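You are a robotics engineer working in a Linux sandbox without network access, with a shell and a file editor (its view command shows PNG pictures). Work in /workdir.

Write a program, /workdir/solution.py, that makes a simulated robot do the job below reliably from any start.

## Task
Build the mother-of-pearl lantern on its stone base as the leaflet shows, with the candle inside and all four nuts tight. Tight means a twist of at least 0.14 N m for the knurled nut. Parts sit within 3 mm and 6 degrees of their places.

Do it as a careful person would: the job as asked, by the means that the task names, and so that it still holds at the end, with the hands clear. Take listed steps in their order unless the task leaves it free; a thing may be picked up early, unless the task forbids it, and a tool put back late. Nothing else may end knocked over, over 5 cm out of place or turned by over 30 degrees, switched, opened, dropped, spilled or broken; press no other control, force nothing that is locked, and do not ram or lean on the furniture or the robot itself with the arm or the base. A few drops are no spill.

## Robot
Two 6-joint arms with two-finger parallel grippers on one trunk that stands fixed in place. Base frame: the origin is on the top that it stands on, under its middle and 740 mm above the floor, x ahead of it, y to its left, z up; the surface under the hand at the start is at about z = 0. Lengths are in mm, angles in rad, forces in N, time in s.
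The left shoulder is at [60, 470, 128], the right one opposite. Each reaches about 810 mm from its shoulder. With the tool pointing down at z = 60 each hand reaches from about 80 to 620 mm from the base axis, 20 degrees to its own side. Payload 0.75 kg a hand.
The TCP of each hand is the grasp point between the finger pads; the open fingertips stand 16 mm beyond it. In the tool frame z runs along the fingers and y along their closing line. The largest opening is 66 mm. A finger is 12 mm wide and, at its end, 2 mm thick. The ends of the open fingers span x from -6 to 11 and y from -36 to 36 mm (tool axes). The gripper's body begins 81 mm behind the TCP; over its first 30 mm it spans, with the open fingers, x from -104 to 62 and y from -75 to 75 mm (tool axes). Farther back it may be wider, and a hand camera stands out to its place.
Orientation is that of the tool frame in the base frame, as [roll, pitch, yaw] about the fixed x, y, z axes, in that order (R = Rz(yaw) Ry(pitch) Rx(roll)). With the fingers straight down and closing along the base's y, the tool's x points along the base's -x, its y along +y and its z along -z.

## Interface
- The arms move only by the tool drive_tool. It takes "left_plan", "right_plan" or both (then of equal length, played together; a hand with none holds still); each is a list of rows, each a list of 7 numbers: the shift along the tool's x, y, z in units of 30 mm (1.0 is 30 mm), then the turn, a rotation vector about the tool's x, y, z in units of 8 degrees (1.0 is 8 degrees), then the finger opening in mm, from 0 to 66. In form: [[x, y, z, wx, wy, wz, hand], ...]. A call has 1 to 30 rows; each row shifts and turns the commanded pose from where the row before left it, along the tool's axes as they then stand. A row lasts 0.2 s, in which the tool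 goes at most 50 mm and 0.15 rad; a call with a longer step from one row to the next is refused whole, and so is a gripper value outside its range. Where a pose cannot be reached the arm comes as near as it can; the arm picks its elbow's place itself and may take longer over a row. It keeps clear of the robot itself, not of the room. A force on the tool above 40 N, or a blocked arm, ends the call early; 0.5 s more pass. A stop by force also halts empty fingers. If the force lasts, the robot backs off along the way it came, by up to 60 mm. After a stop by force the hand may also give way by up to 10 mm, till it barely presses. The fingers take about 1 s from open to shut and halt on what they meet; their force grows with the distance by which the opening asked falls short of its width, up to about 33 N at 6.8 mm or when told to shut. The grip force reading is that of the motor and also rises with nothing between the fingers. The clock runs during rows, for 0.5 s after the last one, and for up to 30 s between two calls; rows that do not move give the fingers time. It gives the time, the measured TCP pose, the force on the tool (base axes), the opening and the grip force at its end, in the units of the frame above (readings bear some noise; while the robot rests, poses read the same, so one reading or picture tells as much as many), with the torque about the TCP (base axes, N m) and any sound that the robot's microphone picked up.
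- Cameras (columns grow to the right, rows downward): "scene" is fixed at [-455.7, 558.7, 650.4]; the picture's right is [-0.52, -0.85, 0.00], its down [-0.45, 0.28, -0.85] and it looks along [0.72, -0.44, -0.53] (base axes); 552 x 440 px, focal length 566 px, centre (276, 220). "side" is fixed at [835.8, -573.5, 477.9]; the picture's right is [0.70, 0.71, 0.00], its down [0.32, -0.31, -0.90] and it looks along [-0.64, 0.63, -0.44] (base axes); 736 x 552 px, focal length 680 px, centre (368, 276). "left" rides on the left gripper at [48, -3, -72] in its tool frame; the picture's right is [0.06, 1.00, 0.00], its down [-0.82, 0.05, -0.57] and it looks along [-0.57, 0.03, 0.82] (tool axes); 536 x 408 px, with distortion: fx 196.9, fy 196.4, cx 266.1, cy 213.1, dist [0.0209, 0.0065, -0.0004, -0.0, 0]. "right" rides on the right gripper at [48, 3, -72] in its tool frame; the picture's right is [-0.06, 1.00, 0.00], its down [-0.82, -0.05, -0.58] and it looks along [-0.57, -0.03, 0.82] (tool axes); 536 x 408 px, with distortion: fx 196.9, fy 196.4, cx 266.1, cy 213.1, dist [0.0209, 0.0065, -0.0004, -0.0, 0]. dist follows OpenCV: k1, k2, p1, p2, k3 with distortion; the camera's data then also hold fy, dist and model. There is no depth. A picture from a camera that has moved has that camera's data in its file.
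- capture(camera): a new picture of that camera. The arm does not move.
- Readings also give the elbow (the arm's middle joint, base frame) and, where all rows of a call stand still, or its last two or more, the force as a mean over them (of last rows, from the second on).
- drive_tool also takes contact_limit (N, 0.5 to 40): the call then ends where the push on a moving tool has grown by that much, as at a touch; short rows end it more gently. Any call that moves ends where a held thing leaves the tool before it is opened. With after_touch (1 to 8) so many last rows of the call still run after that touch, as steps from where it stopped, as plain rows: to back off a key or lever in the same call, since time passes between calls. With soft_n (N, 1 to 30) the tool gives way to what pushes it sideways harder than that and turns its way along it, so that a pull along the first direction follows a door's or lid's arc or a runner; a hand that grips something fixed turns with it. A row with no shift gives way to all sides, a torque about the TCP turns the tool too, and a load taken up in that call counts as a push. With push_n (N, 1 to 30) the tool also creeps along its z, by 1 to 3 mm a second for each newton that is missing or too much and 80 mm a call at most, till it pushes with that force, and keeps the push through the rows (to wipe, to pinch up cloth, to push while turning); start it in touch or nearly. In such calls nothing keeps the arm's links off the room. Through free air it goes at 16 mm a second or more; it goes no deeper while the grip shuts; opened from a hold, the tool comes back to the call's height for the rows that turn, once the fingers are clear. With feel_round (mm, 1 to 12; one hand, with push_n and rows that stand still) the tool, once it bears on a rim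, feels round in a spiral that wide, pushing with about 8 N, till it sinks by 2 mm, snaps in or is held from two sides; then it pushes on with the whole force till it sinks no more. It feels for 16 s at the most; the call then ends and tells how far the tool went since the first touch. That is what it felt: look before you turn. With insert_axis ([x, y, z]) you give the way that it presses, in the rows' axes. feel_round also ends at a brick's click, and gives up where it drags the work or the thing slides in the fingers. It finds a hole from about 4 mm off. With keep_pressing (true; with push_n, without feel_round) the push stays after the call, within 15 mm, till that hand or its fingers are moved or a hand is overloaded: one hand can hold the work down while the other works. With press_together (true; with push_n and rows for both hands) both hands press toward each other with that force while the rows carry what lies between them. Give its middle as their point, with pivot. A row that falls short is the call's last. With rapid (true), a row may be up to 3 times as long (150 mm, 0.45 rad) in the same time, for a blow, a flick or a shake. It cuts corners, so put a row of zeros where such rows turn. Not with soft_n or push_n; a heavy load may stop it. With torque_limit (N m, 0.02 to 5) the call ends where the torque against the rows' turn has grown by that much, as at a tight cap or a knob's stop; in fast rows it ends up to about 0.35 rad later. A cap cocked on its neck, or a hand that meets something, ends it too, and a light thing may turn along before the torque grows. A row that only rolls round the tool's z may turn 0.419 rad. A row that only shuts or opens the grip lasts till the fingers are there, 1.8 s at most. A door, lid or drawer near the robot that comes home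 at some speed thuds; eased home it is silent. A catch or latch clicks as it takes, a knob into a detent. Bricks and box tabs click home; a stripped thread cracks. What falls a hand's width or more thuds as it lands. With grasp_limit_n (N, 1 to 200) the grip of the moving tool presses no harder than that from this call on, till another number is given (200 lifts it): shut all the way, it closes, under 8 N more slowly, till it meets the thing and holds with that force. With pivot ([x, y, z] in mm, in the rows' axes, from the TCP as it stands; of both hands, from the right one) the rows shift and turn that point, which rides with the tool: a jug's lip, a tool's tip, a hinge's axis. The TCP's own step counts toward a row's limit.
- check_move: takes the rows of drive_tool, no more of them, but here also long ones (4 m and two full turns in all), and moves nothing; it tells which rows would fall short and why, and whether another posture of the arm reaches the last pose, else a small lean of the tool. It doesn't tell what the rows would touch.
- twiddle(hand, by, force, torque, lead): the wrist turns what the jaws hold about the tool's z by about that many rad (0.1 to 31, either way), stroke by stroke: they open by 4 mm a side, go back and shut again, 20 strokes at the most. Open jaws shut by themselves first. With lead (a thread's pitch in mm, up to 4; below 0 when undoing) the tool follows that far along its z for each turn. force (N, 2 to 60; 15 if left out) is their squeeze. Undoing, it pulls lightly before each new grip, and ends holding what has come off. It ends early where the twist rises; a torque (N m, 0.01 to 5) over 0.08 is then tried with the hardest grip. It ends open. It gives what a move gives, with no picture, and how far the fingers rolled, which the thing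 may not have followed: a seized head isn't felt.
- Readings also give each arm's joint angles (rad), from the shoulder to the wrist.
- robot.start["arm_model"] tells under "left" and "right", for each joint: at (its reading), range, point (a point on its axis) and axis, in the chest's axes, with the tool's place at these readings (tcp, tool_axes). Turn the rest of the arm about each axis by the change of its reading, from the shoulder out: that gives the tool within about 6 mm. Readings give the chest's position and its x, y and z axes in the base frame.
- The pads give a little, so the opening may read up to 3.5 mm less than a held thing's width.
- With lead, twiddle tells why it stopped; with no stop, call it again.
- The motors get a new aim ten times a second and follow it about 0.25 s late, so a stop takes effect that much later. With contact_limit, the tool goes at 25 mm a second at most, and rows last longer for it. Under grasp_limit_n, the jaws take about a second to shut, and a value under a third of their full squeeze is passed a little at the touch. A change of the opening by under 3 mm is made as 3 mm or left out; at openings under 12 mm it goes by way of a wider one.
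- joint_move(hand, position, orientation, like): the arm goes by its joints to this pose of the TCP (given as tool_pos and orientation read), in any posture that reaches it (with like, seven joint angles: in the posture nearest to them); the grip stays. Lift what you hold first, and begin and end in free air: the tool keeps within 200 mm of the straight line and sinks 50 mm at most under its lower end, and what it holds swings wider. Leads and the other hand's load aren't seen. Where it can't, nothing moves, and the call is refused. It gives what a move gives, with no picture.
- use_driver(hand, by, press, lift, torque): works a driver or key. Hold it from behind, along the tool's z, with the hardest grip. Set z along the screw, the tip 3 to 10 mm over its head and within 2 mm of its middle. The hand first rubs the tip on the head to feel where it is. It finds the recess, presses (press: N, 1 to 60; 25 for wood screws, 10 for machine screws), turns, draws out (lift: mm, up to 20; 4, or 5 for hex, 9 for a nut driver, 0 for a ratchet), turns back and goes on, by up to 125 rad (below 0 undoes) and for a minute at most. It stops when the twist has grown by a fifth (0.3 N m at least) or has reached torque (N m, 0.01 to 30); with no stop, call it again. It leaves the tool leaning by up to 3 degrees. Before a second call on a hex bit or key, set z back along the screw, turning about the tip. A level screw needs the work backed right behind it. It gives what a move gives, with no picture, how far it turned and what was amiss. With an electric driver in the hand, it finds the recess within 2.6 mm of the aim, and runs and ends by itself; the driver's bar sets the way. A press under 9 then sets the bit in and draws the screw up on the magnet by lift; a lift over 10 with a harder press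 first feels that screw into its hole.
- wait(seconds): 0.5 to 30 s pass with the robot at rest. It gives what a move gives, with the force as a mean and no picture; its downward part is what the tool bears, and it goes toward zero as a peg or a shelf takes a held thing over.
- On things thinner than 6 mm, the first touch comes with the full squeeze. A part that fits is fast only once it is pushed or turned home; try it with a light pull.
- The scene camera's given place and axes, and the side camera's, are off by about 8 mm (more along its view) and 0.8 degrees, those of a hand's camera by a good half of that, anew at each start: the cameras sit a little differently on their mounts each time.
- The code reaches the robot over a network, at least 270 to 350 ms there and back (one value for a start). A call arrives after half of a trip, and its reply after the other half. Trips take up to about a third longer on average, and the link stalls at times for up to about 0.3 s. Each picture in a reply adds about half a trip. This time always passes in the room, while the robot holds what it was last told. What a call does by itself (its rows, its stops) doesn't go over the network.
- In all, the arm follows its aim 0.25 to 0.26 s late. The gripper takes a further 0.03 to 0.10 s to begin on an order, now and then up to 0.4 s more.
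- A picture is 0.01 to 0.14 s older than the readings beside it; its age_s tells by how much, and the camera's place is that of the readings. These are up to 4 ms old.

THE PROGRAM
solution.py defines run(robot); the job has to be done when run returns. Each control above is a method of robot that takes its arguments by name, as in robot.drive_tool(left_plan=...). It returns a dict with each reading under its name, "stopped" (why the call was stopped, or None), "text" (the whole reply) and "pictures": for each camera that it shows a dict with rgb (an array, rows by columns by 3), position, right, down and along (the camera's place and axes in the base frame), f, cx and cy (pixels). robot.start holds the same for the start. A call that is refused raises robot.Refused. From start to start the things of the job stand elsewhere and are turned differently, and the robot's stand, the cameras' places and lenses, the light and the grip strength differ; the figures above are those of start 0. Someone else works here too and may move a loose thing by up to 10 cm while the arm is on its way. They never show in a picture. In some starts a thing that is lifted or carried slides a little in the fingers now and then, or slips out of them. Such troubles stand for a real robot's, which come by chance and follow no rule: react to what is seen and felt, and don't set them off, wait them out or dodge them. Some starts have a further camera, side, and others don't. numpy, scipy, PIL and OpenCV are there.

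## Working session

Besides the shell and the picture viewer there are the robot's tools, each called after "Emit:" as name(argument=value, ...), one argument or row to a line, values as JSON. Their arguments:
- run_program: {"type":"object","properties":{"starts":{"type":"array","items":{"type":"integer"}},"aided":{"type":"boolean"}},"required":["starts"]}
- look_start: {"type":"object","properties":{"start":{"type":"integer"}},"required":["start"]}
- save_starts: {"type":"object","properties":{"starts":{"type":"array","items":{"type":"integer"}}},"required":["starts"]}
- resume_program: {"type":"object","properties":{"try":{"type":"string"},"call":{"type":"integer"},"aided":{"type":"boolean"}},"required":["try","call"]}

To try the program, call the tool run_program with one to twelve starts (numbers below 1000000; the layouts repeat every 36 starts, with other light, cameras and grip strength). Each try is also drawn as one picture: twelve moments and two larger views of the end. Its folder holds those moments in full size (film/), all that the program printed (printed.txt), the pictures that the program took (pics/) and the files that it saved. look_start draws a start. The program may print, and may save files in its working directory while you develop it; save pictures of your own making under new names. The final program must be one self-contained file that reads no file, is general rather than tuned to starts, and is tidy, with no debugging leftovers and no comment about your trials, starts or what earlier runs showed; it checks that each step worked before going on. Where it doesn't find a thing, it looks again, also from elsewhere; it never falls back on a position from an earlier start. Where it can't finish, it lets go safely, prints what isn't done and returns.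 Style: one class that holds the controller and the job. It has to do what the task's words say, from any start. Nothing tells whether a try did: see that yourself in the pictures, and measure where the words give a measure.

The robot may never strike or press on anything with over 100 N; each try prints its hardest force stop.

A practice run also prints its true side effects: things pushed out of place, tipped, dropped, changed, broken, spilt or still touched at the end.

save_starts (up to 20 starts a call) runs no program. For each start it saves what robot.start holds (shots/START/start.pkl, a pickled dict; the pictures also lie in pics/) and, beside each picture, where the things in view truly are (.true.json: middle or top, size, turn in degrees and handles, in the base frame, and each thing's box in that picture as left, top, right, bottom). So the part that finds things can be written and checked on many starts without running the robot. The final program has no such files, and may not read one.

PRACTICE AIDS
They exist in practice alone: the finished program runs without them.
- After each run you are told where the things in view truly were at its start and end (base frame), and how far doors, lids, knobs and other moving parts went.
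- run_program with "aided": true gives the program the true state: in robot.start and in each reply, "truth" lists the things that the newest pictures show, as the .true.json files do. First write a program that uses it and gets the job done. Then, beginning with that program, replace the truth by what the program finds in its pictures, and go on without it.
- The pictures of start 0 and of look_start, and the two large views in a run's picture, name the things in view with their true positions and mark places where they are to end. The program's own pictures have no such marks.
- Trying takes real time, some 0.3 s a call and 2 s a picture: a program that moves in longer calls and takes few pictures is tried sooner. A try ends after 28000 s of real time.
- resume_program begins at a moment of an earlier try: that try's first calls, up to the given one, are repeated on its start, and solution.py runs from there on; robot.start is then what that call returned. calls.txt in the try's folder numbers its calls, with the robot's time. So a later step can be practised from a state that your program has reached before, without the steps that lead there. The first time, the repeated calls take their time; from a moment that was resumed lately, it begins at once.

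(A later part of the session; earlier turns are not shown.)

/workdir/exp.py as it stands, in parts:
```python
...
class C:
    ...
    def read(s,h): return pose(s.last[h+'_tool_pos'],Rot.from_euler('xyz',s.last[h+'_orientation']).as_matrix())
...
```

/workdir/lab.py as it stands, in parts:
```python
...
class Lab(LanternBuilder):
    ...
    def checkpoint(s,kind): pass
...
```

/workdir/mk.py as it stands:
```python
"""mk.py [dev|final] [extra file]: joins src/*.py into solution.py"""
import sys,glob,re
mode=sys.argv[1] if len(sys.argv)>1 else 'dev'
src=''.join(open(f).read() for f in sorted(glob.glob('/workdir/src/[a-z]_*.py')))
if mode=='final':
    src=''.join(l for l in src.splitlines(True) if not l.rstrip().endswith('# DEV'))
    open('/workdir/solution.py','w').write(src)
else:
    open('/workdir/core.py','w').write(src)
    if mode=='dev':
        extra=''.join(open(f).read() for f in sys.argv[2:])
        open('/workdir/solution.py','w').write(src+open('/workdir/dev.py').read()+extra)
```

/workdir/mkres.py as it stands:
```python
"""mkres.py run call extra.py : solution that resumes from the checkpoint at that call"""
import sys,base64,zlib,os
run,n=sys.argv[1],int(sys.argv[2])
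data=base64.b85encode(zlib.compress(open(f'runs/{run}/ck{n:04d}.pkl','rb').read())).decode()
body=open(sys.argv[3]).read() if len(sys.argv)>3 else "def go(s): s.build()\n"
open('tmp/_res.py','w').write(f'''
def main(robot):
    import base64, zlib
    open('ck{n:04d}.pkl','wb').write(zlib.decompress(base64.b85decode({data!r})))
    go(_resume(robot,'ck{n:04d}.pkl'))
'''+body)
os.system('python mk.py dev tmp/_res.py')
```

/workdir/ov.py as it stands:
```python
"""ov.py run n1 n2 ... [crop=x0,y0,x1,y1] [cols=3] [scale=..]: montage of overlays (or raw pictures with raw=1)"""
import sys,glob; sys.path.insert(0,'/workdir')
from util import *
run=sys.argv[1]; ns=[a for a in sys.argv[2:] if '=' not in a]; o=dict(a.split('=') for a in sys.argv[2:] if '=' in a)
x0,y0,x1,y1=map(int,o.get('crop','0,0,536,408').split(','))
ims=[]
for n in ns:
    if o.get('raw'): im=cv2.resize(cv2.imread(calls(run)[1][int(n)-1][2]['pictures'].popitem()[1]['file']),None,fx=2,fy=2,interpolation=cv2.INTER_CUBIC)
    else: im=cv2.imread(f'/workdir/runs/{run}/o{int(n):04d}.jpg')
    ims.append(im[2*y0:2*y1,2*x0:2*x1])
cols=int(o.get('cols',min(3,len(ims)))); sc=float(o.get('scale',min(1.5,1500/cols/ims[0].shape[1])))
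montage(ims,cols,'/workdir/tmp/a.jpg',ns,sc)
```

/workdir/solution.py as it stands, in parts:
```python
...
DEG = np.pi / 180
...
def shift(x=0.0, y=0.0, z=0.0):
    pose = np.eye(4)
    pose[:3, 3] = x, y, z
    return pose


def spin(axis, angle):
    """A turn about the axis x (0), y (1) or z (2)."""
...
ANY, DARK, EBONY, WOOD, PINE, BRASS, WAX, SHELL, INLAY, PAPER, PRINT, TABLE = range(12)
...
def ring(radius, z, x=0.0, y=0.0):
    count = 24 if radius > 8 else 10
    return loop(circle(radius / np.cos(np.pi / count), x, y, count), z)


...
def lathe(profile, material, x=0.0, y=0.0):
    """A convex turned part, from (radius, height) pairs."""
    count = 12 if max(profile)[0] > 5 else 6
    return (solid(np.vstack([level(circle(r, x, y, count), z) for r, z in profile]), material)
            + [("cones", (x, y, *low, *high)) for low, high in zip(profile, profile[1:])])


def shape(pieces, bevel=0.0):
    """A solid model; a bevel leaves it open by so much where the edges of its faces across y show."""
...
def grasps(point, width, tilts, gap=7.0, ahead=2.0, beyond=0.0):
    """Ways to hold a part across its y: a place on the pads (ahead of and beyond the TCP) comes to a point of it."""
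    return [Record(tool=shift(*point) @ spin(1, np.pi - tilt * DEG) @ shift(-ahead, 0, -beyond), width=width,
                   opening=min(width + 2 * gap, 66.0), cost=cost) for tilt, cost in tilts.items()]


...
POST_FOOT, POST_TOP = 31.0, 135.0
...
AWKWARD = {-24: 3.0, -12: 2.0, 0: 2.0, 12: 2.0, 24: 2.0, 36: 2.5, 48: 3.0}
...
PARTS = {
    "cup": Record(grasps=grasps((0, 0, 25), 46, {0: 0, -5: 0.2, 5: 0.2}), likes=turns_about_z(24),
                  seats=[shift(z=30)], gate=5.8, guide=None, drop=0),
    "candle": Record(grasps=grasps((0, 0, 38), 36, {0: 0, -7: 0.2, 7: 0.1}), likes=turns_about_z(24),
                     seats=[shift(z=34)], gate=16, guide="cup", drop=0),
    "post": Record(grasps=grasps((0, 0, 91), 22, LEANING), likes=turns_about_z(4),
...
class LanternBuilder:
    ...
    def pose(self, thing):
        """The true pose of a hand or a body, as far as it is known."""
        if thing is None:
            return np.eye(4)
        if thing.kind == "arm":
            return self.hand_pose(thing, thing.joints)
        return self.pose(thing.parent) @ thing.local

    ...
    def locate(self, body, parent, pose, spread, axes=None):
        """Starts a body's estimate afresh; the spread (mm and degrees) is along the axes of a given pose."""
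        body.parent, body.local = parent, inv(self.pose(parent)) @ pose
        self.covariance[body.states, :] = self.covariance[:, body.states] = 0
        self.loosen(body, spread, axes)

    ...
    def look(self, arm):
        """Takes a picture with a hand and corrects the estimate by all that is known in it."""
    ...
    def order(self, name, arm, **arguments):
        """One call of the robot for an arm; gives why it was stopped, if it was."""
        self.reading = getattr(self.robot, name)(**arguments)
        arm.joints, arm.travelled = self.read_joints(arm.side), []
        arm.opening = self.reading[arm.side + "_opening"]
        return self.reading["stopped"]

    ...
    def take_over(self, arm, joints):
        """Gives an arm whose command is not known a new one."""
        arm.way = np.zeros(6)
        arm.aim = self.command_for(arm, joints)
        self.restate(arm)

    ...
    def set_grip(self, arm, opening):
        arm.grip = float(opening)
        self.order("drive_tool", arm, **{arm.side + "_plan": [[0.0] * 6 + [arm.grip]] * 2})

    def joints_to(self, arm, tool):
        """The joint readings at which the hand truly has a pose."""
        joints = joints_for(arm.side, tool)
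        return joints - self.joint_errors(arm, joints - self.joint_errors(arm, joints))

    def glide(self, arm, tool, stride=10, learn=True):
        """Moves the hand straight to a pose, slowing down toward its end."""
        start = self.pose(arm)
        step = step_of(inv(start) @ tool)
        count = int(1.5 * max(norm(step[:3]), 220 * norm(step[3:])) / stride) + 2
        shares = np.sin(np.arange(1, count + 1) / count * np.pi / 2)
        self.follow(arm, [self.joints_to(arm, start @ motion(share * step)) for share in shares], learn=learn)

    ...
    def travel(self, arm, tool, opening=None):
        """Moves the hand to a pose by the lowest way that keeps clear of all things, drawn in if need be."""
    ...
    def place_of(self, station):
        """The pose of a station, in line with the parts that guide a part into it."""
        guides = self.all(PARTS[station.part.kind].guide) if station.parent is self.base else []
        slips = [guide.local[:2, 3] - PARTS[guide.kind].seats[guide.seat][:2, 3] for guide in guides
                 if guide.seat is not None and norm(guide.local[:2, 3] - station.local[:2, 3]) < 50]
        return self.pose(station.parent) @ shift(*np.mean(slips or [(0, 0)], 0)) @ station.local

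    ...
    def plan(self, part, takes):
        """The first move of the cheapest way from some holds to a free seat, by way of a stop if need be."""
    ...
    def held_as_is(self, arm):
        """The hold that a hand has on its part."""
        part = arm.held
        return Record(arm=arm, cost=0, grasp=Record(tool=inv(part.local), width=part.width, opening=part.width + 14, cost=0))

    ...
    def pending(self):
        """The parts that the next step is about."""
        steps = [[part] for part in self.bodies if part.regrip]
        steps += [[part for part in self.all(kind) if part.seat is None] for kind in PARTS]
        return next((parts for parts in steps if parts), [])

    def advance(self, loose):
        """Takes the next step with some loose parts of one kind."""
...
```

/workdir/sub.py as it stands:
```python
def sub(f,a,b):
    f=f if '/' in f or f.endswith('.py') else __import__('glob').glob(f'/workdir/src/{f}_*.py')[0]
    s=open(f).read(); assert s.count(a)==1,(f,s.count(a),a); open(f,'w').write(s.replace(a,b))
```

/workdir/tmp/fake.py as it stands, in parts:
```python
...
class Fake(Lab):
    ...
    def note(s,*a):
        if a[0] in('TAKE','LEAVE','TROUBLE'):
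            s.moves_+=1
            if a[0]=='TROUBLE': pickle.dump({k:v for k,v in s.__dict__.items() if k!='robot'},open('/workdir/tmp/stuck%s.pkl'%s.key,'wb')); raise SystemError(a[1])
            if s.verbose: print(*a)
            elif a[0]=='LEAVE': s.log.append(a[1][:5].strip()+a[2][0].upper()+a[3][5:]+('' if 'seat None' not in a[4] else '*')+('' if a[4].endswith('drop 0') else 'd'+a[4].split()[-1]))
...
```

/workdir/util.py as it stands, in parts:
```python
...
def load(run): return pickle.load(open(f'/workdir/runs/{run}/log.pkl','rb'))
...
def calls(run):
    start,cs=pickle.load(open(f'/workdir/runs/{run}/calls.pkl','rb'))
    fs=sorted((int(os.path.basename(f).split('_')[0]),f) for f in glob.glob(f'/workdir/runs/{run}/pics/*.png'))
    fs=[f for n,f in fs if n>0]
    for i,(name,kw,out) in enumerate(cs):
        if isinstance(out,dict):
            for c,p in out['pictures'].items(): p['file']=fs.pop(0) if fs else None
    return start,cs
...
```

View /workdir/start0/pics/000_scene.png

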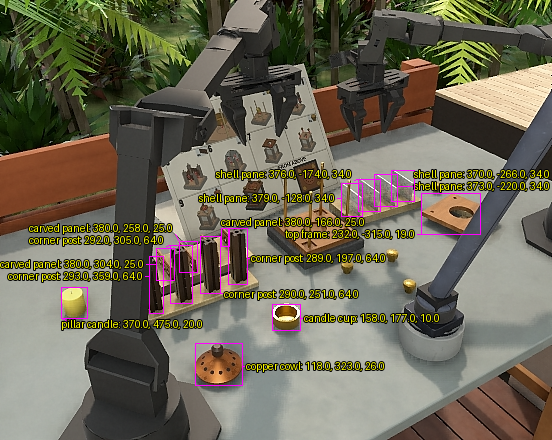

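```bash
cd /workdir; cp -r src tmp/src_015; python - <<'E'
from sub import sub
sub('b','''    "nut": shape(lathe([(7, 0), (7, 8)], BRASS) + lathe([(10.8, 8), (10.8, 17), (5, 19.5)], BRASS)
                 + ring(7, 0) + ring(10.8, 8) + ring(10.8, 17)),''','''    "nut": shape(lathe([(7, 0), (7, 9.6)], BRASS) + lathe([(11, 9.6), (11, 18.8), (5, 21.6)], BRASS)
                 + ring(7, 0) + ring(11, 9.6) + ring(11, 18.8)),''')
sub('b','grasps((0, 0, 20), 21.6, {0: 0, 4: 1.5, 8: 3.0}, ahead=0)','grasps((0, 0, 22), 22, {0: 0, 4: 1.5, 8: 3.0}, ahead=0)')
sub('b','grasps((0, 0, 11), 21.6, AWKWARD','grasps((0, 0, 13), 22, AWKWARD')
sub('b','seats=[shift(z=POST_TOP)], gate=10, guide="frame"','seats=[shift(z=POST_TOP + 2.6)], gate=7.4, guide="frame"')
E
cat > tmp/x1.py <<'E'
def rollto(s, arm, angle, step=0.2, **lim):
    n = int(abs(angle - arm.aim[5]) / step) + 1
    rows = [[0,0,0,0,0,float((angle - arm.aim[5]) / n / (8*DEG)), arm.grip]] * n
    for k in range(0, n, 30):
        stopped = s.order("drive_tool", arm, **{arm.side + "_plan": rows[k:k+30]}, **lim)
        if stopped: break
    arm.aim = np.r_[arm.aim[:5], angle]
    r = s.reading
    s.note('   roll', '%.3f -> %.3f' % (angle, arm.joints[5]), 'open', arm.opening, r[arm.side+'_finger_force'], 'F', r[arm.side+'_ft_force'], 'T', r[arm.side+'_torque'], stopped, {k: v for k, v in r.items() if 'sound' in k or 'heard' in k})
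    if stopped: s.take_over(arm, arm.joints)
    return stopped
def go(s):
    s.advance(s.pending())
    arm = [a for a in s.arms.values() if a.held][0]; nut = arm.held
    arm.clear_above = 0
    hold = s.plan(nut, [s.held_as_is(arm)]).leave; s.describe(hold); st = hold.station
    like = hold.like @ spin(2, s.joints_to(arm, s.place_of(st) @ hold.like @ hold.grasp.tool)[5] + 2.7)
    tool = lambda h: shift(z=h) @ s.place_of(st) @ like @ inv(nut.local)
    miss = lambda: inv(s.place_of(st) @ like) @ s.pose(nut)
    s.travel(arm, tool(st.rise)); s.look(arm)
    s.note(arm.joints)
    for h in (13.5, 12, 11, 5):
        s.glide(arm, tool(h), stride=3, learn=h > 9); s.look(arm); s.note('to', h, s.show(miss()), nut.share, s.show(nut.local @ PARTS['nut'].grasps[0].tool), s.reading[arm.side+'_ft_force'])
    for k in range(13):
        stopped = rollto(s, arm, 2.7, torque_limit=0.2)
        s.look(arm); s.note('stroke', k, s.show(miss()), nut.share, s.show(nut.local @ PARTS['nut'].grasps[0].tool))
        s.checkpoint('x')
        if stopped: break
        z = miss()[2, 3]
        s.set_grip(arm, 32); arm.held = None
        s.locate(nut, s.base, shift(z=z) @ s.place_of(st), [0.3, 0.3, 1, 0.5, 0.5, 0])
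        rollto(s, arm, -2.7, 0.4)
        for _ in range(3):
            s.look(arm)
            goal = s.pose(nut) @ like @ PARTS['nut'].grasps[0].tool
            off = inv(goal) @ s.pose(arm)
            s.note('   open', s.show(miss()), nut.share, 'hand', s.show(off))
            if norm(off[:2, 3]) < 1.3 and abs(off[2, 3]) < 2: break
            s.glide(arm, goal, stride=3)
        s.set_grip(arm, 0)
        arm.held = nut; s.locate(nut, arm, s.pose(nut), [1, 1, 0.5, 1, 1, 1], s.pose(arm))
E
python mkres.py 015_start7 943 tmp/x1.py; python -c "import ast;ast.parse(open('solution.py').read())"
```

```text
(no output)
```

Emit:
resume_program(
  try="015_start7",
  call=943,
)

```text
start 7: the program ran to its end; ended at 1885 s after 85 calls; force stops 0; side effects: lantern nut1 is still touched; picture: runs/016_start7/film.png
truly, at the start (base frame, mm): candle cup middle [184.0, 255.0, 10.0], turned -113.0 degrees; pillar candle middle [139.0, 342.0, 20.0], turned 43.0 degrees; corner post middle [174.0, 164.0, 64.0], turned -111.0 degrees; corner post middle [155.0, 114.0, 64.0], turned -111.0 degrees; corner post middle [136.0, 63.0, 64.0], turned -111.0 degrees; corner post middle [117.0, 13.0, 64.0], turned -111.0 degrees; carved panel middle [306.0, 243.0, 25.0], turned 5.0 degrees; carved panel middle [310.0, 198.0, 25.0], turned 5.0 degrees; carved panel middle [314.0, 152.0, 25.0], turned 5.0 degrees; carved panel middle [318.0, 106.0, 25.0], turned 5.0 degrees; shell pane middle [354.0, -229.0, 34.0], turned 1.0 degrees; shell pane middle [355.0, -275.0, 34.0], turned 1.0 degrees; shell pane middle [356.0, -321.0, 34.0], turned 1.0 degrees; shell pane middle [357.0, -367.0, 34.0], turned 1.0 degrees; top frame middle [355.0, -550.0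, 19.0], turned -69.0 degrees; copper cowl middle [514.0, 214.0, 26.0], turned -155.0 degrees
truly, at the end (base frame, mm): candle cup middle [331.0, -100.0, 40.0], turned -113.0 degrees; pillar candle middle [331.0, -99.0, 54.0], turned 13.0 degrees; corner post middle [375.0, -57.0, 83.0], turned -90.0 degrees; corner post middle [286.0, -144.0, 83.0], turned -91.0 degrees; corner post middle [287.0, -56.0, 83.0], turned -90.0 degrees; corner post middle [374.0, -144.0, 83.0], turned 180.0 degrees; carved panel middle [286.0, -100.0, 56.0], turned -90.0 degrees; carved panel middle [331.0, -57.0, 56.0], turned 179.0 degrees; carved panel middle [331.0, -144.0, 56.0], turned 180.0 degrees; carved panel middle [374.0, -101.0, 56.0], turned -90.0 degrees; shell pane middle [331.0, -56.0, 105.0], turned 0.0 degrees; shell pane middle [331.0, -145.0, 105.0], turned 0.0 degrees; shell pane middle [375.0, -100.0, 105.0], turned 89.0 degrees; shell pane middle [287.0, -100.0, 105.0], turned 90.0 degrees; top frame middle [330.0, -101.0, 140.0], turned 0.0 degrees; copper cowl middle [514.0, 214.0, 26.0], turned -155.0 degrees
-0.2 0.3)
1014    open (0.4 0.4 1.6 | 0.1 0.0 149.8) 0.32680148643054696 hand (-1.3 0.4 0.1 | 0.1 -0.1 0.3)
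1016    open (0.4 0.5 1.6 | 0.1 -0.1 149.8) 0.267548621034858 hand (-0.2 0.9 0.9 | 0.2 0.2 0.3)
1018    roll 2.700 -> 2.688 open 20.7 32.5 F [-6.4, -9.1, -1.2] T [0.34, 0.07, 0.09] None {}
1019 stroke 6 (0.5 0.2 0.9 | 0.4 0.5 -158.9) 0.25387568391989196 (-0.1 -0.0 -0.7 | 0.3 -0.4 -150.0)
1021    roll -2.700 -> -2.681 open 31.4 0.0 F [-4.3, -5.5, -0.2] T [-0.25, 0.12, -0.02] None {}
1022    open (0.3 0.4 0.8 | 0.0 0.1 149.8) 0.28005457202805895 hand (1.6 0.4 0.2 | -0.3 0.1 0.7)
1024    open (0.4 0.4 0.6 | 0.0 0.0 149.8) 0.29262420013184154 hand (0.8 -0.4 -1.1 | 0.1 0.1 0.2)
1026    roll 2.700 -> -2.231 open 20.7 32.8 F [8.6, 14.3, 9.6] T [-0.19, 0.22, -0.25] stopped in row 3 (right hand): the torque grew by the amount asked; the commanded pose is now the measured one {}
1028 stroke 7 (1.2 0.3 1.0 | -0.1 0.2 123.5) 0.2175537710420675 (-1.4 0.3 1.0 | 0.5 0.0 -149.9)
calls 85 cpu 8
```

```bash
cd /workdir; cat runs/016_start7/printed.txt | cut -c1-220; ls runs/016_start7 | head -70 | tr '\n' ' '; tail -5 runs/016_start7/calls.txt
```

```text
 943 TAKE nut 3 right tilt 0 [ 539. -394.    0.] seat None q [ 0.15  0.57  1.44  0.02  1.14 -0.06] cost 0.0 drop 0
 948 take miss [ 0.1 -0.5 -0.9] [ 0.   0.  -0.1] share 0.56
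 949 gripped 20.7 of 22.0 33.3
 951 held (-0.1 0.1 0.8 | 0.2 0.4 -0.0) share 0.37
 951 LEAVE nut 3 right tilt 0 [375. -56. 145.] seat 2 q [ 0.91  0.61  0.87  0.03  1.66 -0.08] cost 0.2 drop 0
 955 [ 0.92  0.65  0.72  0.02  1.79 -2.7 ]
 957 to 13.5 (-0.7 -0.4 14.5 | -0.1 -0.1 -0.0) 0.27219179438738894 (0.3 -0.0 0.4 | 0.3 -0.6 0.0) [17.5, 22.8, 7.4]
 959 to 12 (0.1 -0.2 13.0 | -0.0 -0.1 0.0) 0.24517019543717541 (0.3 -0.0 0.4 | 0.3 -0.6 0.0) [17.6, 21.4, 6.9]
 961 to 11 (0.2 -0.2 10.7 | -0.0 -0.0 0.0) 0.23220736451162316 (0.3 -0.0 0.4 | 0.3 -0.6 0.0) [16.9, 23.2, 5.8]
 963 to 5 (0.9 0.4 6.9 | -0.1 0.1 0.0) 0.1922603557211496 (0.3 -0.0 0.4 | 0.3 -0.6 0.0) [16.3, 21.2, 7.5]
 964    roll 2.700 -> 2.686 open 20.7 32.7 F [4.7, 5.9, -5.6] T [-0.07, -0.01, 0.03] None {}
 965 stroke 0 (0.3 0.2 6.2 | 0.4 0.4 51.2) 0.2610369716009445 (0.3 0.1 0.6 | 0.2 -0.2 0.0)
 967    roll -2.700 -> -2.691 open 31.4 0.1 F [7.8, 10.8, 1.0] T [0.0, 0.0, 0.0] None {}
 968    open (0.4 0.3 6.4 | 0.3 0.3 149.8) 0.3695104951021896 hand (-1.0 0.2 -2.1 | -0.5 0.7 0.1)
 970    open (0.5 0.3 6.3 | 0.4 0.3 149.8) 0.2664607709819189 hand (0.7 -0.2 -0.5 | -0.1 -0.1 0.1)
 972    roll 2.700 -> 2.690 open 20.7 33.1 F [-13.7, -17.7, -3.4] T [0.27, -0.32, 0.03] None {}
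 973 stroke 1 (0.6 0.3 5.1 | 0.3 0.5 -159.1) 0.25450507952770013 (-1.1 0.1 1.1 | 1.1 -0.4 -150.0)
 975    roll -2.700 -> -2.686 open 31.4 0.1 F [6.9, 8.8, 6.0] T [-0.28, 0.13, 0.02] None {}
 976    open (0.3 0.4 5.5 | 0.1 0.1 149.8) 0.2902252586980424 hand (0.6 0.2 2.1 | -0.1 -0.1 0.6)
 978    open (0.4 0.4 5.2 | 0.2 0.1 149.8) 0.3417298325909864 hand (-0.6 0.9 -5.9 | 0.2 0.5 0.0)
 980    open (0.5 0.3 5.2 | 0.2 0.2 149.8) 0.2690298647772534 hand (0.1 0.4 1.9 | 0.1 0.3 0.0)
 982    roll 2.700 -> 2.690 open 20.4 33.1 F [3.6, 4.6, 6.8] T [-0.29, 0.06, 0.07] None {}
 983 stroke 2 (0.2 0.0 5.0 | 0.2 0.2 -159.3) 0.2514813007286528 (0.1 0.2 -2.6 | 0.6 -0.2 -149.8)
 985    roll -2.700 -> -2.688 open 32.6 0.1 F [-10.6, -14.2, -5.1] T [0.29, -0.07, 0.02] None {}
 986    open (0.1 0.2 4.7 | -0.0 0.1 149.8) 0.2568435211793413 hand (-1.1 0.6 3.7 | -0.2 -0.2 0.5)
 988    open (0.2 0.3 4.6 | 0.0 0.2 149.8) 0.27688449631397255 hand (0.0 -0.3 1.4 | -0.1 -0.2 0.1)
 990    roll 2.700 -> 2.693 open 20.4 32.6 F [-13.6, -17.4, 0.9] T [0.29, -0.2, 0.05] None {}
 991 stroke 3 (0.4 0.0 3.6 | 0.4 -0.3 -159.5) 0.2569864129996146 (-0.6 -0.0 -0.9 | 0.0 0.1 -149.7)
 993    roll -2.700 -> -2.691 open 32.6 0.0 F [2.6, 3.0, 3.6] T [-0.14, 0.17, 0.01] None {}
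 994    open (0.3 0.4 3.3 | 0.2 0.1 149.8) 0.3149114421275301 hand (1.5 -0.8 1.6 | 0.1 -0.2 0.1)
 996    open (0.5 0.3 3.2 | 0.2 0.2 149.8) 0.3446035359516803 hand (0.2 -0.1 -2.3 | 0.0 0.1 0.1)
 998    open (0.6 0.3 3.2 | 0.2 0.0 149.8) 0.31247365893099416 hand (-0.8 0.4 -1.1 | 0.1 0.1 0.0)
1000    roll 2.700 -> 2.691 open 20.4 33.1 F [-3.0, -4.1, -7.2] T [0.21, -0.29, -0.01] None {}
1001 stroke 4 (0.6 0.6 3.3 | -0.5 0.0 -159.4) 0.23533792598306727 (0.3 0.1 0.8 | 0.2 -0.1 -149.7)
1003    roll -2.700 -> -2.688 open 32.6 0.0 F [8.3, 9.4, 0.9] T [-0.14, 0.16, -0.02] None {}
1004    open (0.3 0.4 2.8 | 0.1 0.2 149.8) 0.3594963580740053 hand (-2.1 0.2 -1.7 | -0.1 0.1 0.2)
1006    open (0.4 0.3 2.7 | 0.0 0.2 149.8) 0.2976364645190588 hand (-0.7 -0.3 1.0 | -0.2 0.0 0.2)
1008    roll 2.700 -> 2.697 open 20.7 32.7 F [-3.5, -6.1, 2.1] T [0.37, -0.04, 0.02] None {}
1009 stroke 5 (1.4 -0.0 2.2 | 0.7 -0.3 -159.7) 0.24132139067503955 (-0.3 -0.8 -1.2 | -0.0 0.2 -149.6)
1011    roll -2.700 -> -2.686 open 31.4 0.1 F [7.0, 8.3, 5.2] T [-0.21, 0.19, 0.02] None {}
1012    open (0.3 0.5 1.7 | 0.0 0.2 149.8) 0.2732932200685771 hand (0.8 -0.8 2.9 | -0.1 -0.2 0.3)
1014    open (0.4 0.4 1.6 | 0.1 0.0 149.8) 0.32680148643054696 hand (-1.3 0.4 0.1 | 0.1 -0.1 0.3)
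1016    open (0.4 0.5 1.6 | 0.1 -0.1 149.8) 0.267548621034858 hand (-0.2 0.9 0.9 | 0.2 0.2 0.3)
1018    roll 2.700 -> 2.688 open 20.7 32.5 F [-6.4, -9.1, -1.2] T [0.34, 0.07, 0.09] None {}
1019 stroke 6 (0.5 0.2 0.9 | 0.4 0.5 -158.9) 0.25387568391989196 (-0.1 -0.0 -0.7 | 0.3 -0.4 -150.0)
1021    roll -2.700 -> -2.681 open 31.4 0.0 F [-4.3, -5.5, -0.2] T [-0.25, 0.12, -0.02] None {}
1022    open (0.3 0.4 0.8 | 0.0 0.1 149.8) 0.28005457202805895 hand (1.6 0.4 0.2 | -0.3 0.1 0.7)
1024    open (0.4 0.4 0.6 | 0.0 0.0 149.8) 0.29262420013184154 hand (0.8 -0.4 -1.1 | 0.1 0.1 0.2)
1026    roll 2.700 -> -2.231 open 20.7 32.8 F [8.6, 14.3, 9.6] T [-0.19, 0.22, -0.25] stopped in row 3 (right hand): the torque grew by the amount asked; the commanded pose is now the measured one {}
1028 stroke 7 (1.2 0.3 1.0 | -0.1 0.2 123.5) 0.2175537710420675 (-1.4 0.3 1.0 | 0.5 0.0 -149.9)
calls 85 cpu 8                                                                                                                                                                                                              
calls.pkl calls.txt ck0943.pkl ck0965.pkl ck0973.pkl ck0983.pkl ck0991.pkl ck1001.pkl ck1009.pkl ck1019.pkl ck1028.pkl film film.png moves.pkl o0946.jpg o0948.jpg o0951.jpg o0955.jpg o0957.jpg o0959.jpg o0961.jpg o0963.jpg o0965.jpg o0968.jpg o0970.jpg o0973.jpg o0976.jpg o0978.jpg o0980.jpg o0983.jpg o0986.jpg o0988.jpg o0991.jpg o0994.jpg o0996.jpg o0998.jpg o1001.jpg o1004.jpg o1006.jpg o1009.jpg o1012.jpg o1014.jpg o1016.jpg o1019.jpg o1022.jpg o1024.jpg o1028.jpg pics printed.txt solution.py 1024 1879.9 s capture
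1025 1881.7 s drive_tool
1026 1883.5 s drive_tool
1027 1884.6 s joint_move
1028 1885.0 s capture
```

```bash
cd /workdir; python ov.py 016_start7 955 963 968 1024 1028 965 crop=170,130,370,330 cols=3 && cp tmp/a.jpg tmp/b.jpg; python ov.py 016_start7 955 963 968 1024 1028 965 crop=170,130,370,330 cols=3 raw=1; python - <<'E'
from util import *
st,cs=calls('016_start7')
print(cs[1026-944][2]['text'])
E
```

```text
time_s: 1883.5
left_tool_pos: [271.4, 503.6, 280.2]
left_orientation: [-3.101, -0.091, -2.948]
left_ft_force: [0.9, 0.9, -0.3]
left_torque: [0.0, 0.02, 0.0]
left_opening: 65.9
left_finger_force: 0.0
left_joint angles: [-0.195, -0.405, 0.0, 1.801, 0.042, 1.836, 0.009]
left_elbow: [-1.9, 458.1, 427.0]
right_tool_pos: [374.5, -57.4, 168.3]
right_orientation: [-3.13, 0.015, 0.002]
right_ft_force: [8.6, 14.3, 9.6]
right_torque: [-0.19, 0.22, -0.25]
right_opening: 20.7
right_finger_force: 32.8
right_joint angles: [0.911, 0.606, 0.0, 0.874, 0.019, 1.662, -2.231]
right_elbow: [194.8, -296.3, 341.0]
right joints allow a turn about the tool's z of: [5.236, -0.698]
chest position: [-0.0, -0.1, 128.1]
chest axes: [[1.0, 0.0, 0.0], [0.0, 1.0, 0.0], [0.0, 0.0, 1.0]]
stopped in row 3 (right hand): the torque grew by the amount asked; the commanded pose is now the measured oneTraceback (most recent call last):
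  File "/workdir/ov.py", line 8, in <module>
    if o.get('raw'): im=cv2.resize(cv2.imread(calls(run)[1][int(n)-1][2]['pictures'].popitem()[1]['file']),None,fx=2,fy=2,interpolation=cv2.INTER_CUBIC)
                                              ~~~~~~~~~~~~~^^^^^^^^^^
IndexError: list index out of range
```

View /workdir/tmp/b.jpg

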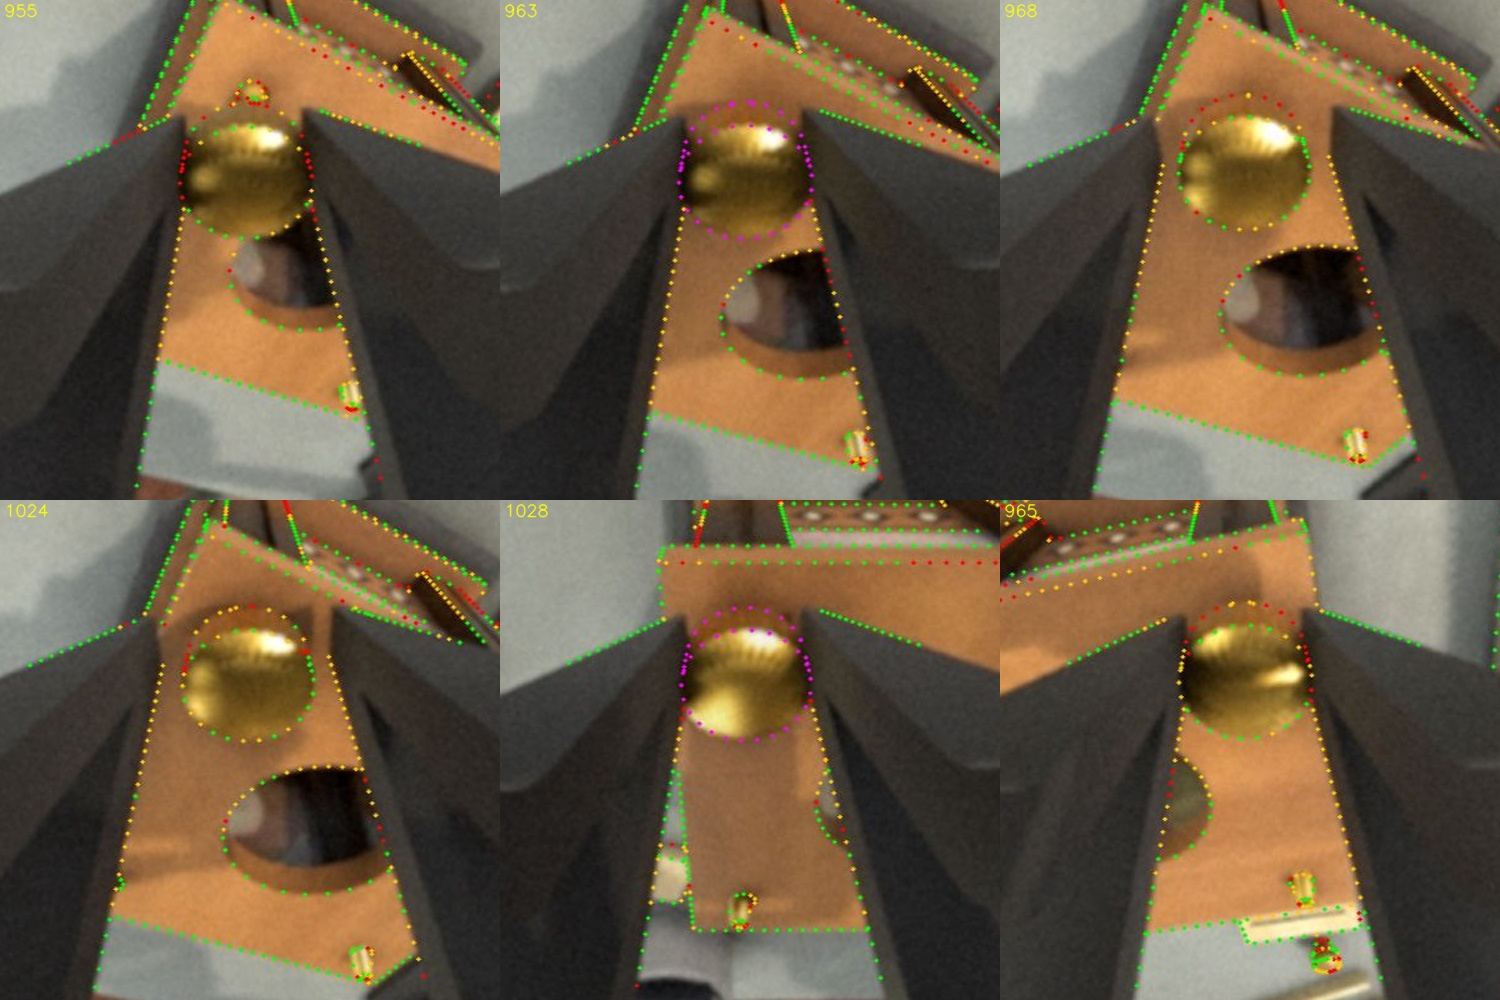

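```bash
cd /workdir; python - <<'E'
import pickle,numpy as np
b=pickle.load(open('tmp/bases.pkl','rb'))
print(type(b)); 
for k,v in (b.items() if isinstance(b,dict) else enumerate(b)): print(k,np.round(v,0) if not isinstance(v,dict) else v, end='; ')
E
echo; cat tmp/fake.py; cat tmp/fitnut.py | head -60
```

```text
<class 'dict'>
0 [320.  -4.  -2.]; 1 [ 342. -112.    2.]; 2 [268. -46.  -2.]; 3 [ 338. -124.   -2.]; 4 [ 314. -110.    2.]; 5 [336.  18.  -2.]; 6 [276. -54.   2.]; 7 [328. -88.  -2.]; 8 [324.   4.   2.]; 9 [324. -40.   2.]; 10 [336. -10.   2.]; 11 [284. -68.   2.]; 12 [342.  98.   2.]; 13 [338.   2.   2.]; 14 [ 330. -100.    2.]; 15 [320. -10.  -2.]; 16 [354.   0.   2.]; 17 [318.  -4.   2.]; 18 [336. 100.  -2.]; 19 [ 336. -130.   -2.]; 20 [368. -26.  -2.]; 21 [332. -10.   2.]; 22 [350. -40.   2.]; 23 [324.  18.  -2.]; 24 [334.  12.   2.]; 25 [338. -96.  -2.]; 26 [320. -88.   2.]; 27 [316.  -2.  -2.]; 28 [290. -96.  -2.]; 29 [306.   6.   2.]; 30 [ 332. -102.   -2.]; 31 [308. -54.   4.]; 32 [338.  16.  -2.]; 33 [ 340. -102.    2.]; 34 [316. -96.  -2.]; 35 [314. -42.  -2.]; 
import sys; sys.path[:0]=['/workdir']
from lab import *
class Fake(Lab):
    def follow(s,arm,path,opening=None,learn=True):
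        arm.joints=path[-1]; arm.opening=arm.opening if opening is None else opening; s.rows+=len(path)
    def set_grip(s,arm,o): arm.opening=o or s.width; s.reading={arm.side+'_finger_force':0}
    def look(s,arm):
        for b in s.bodies: b.share=0.7
    def restate(s,arm): pass
    def tighten(s,arm): pass
    def take(s,h): s.width=h.grasp.width; super().take(h)
    def note(s,*a):
        if a[0] in('TAKE','LEAVE','TROUBLE'):
            s.moves_+=1
            if a[0]=='TROUBLE': pickle.dump({k:v for k,v in s.__dict__.items() if k!='robot'},open('/workdir/tmp/stuck%s.pkl'%s.key,'wb')); raise SystemError(a[1])
            if s.verbose: print(*a)
            elif a[0]=='LEAVE': s.log.append(a[1][:5].strip()+a[2][0].upper()+a[3][5:]+('' if 'seat None' not in a[4] else '*')+('' if a[4].endswith('drop 0') else 'd'+a[4].split()[-1]))
def sim(lay,verbose,key):
    L=Fake(start_of(0)); L.key=key; L.verbose=verbose; L.rows=L.moves_=0; L.log=[]
    for b in L.bodies:
        if b.name in lay: b.local=lay[b.name]
    for a in L.arms.values(): a.joints=joints_for(a.side,outward_pose(a.side,*PARKED))
    t=time.time()
    try: L.make_room(); L.build(); r='ok'
    except (RuntimeError,SystemError) as e: r=str(e)
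    return '%s moves %d rows %d %.0fs\n   '%(r,L.moves_,L.rows,time.time()-t)+' '.join(L.log)
if __name__=='__main__':
    lays=pickle.load(open('/workdir/tmp/layouts.pkl','rb'))
    for k,lay in lays.items():
        if len(sys.argv)==1 or k.split('start')[1] in sys.argv[1:]: print(k,lay['base 1'][:2,3].round(),sim(lay,len(sys.argv)==2,k.split('start')[1]),flush=True)
import sys; sys.path.insert(0,'/workdir')
from lab import *
import re
def collect(kind,runs,maxd,limit):
    items=[]
    for run in runs:
        st,cs=calls(run); got=0
        cks=[int(f[-8:-4]) for f in sorted(glob.glob(f'runs/{run}/ck*.pkl'))]
        for n,c in enumerate(cs,1):
            if c[0]!='capture' or n<=cks[0]: continue
            side=c[1]['camera']; pos=np.array(c[2]['pictures'][side]['position'])
            if n-1 in cks or not items or items[-1][0]!=run or True:
                ck=max(k for k in cks if k<n)
                if (run,ck)!=getattr(collect,'key',None): collect.L=restore(run,n); collect.key=(run,ck)
            L=collect.L
            near=[b for b in L.all(kind) if b.parent is None and b.local is not None and norm(b.local[:3,3]-pos)<maxd]
            if not near: continue
            cam=inv(camera_pose(c[2]['pictures'][side])); q=carry(cam,near[0].local[:3,3])
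            if q[2]<30 or abs(q[0]/q[2])>1.1 or not -0.9<q[1]/q[2]<0.05: continue
            if opening_at(cs,n,side)<near[0].form.radius*1.6 and norm(q)<110: continue
            items.append((run,n,near[0].name,norm(q),np.degrees(np.arcsin((pos[2]-10)/norm(q)))))
    return items
def load_items(items):
    out=[]
    for run,n,name,d,el in items:
        st,cs=calls(run); L=restore(run,n); side,p=picture(cs,n); v=L.view(side,p,opening_at(cs,n,side))
        L.fit(v,L.fingers(v.arm)); b=next(b for b in L.bodies if b.name==name)
        for o in L.known():
            if o.parent is None and o.kind!=b.kind: L.fit(v,L.group(o))
        L.loosen(b,[2,2,0,0,0,0]); out.append((L,v,b,L.belief()))
    return out
def descend(make,best,steps,data,rounds=3):
    def score(k):
        f=make(**k); s=[]
        for L,v,b,bel in data:
            L.believe(bel); b.form=f; L.rng=np.random.default_rng(0); s.append(L.fit(v,[b],0) or 0)
        return np.mean(s)
    cur=score(best); print('start %.3f'%cur)
    for r in range(rounds):
        for key in best:
            for sgn in (1,-1):
                while True:
                    k={**best,key:round(best[key]+sgn*steps*0.6**r,2)}; s=score(k)
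                    if s<=cur+1e-4: break
                    best,cur=k,s
        print('%.3f'%cur,best,flush=True)
    return best
if __name__=='__main__':
    items=collect('nut',['015_start7','015_start2','015_start10','014_start2'],175,0)
    items.sort(key=lambda t:t[4]); items=items[::max(1,len(items)//26)]
    print([(int(d),int(e)) for *_,d,e in items])
    data=load_items(items)
    def nut(r,R,z0,z1,h,rd):
        return shape(lathe([(r,0),(r,z0)],BRASS)+lathe([(R,z0),(R,z1),(rd,h)],BRASS)+ring(r,0)+ring(R,z0)+ring(R,z1))
    descend(nut,dict(r=7,R=10.8,z0=8,z1=17,h=19.5,rd=5),0.6,data)
    descend(nut,dict(r=6.5,R=10.8,z0=9,z1=19,h=21.5,rd=5),0.6,data)
```

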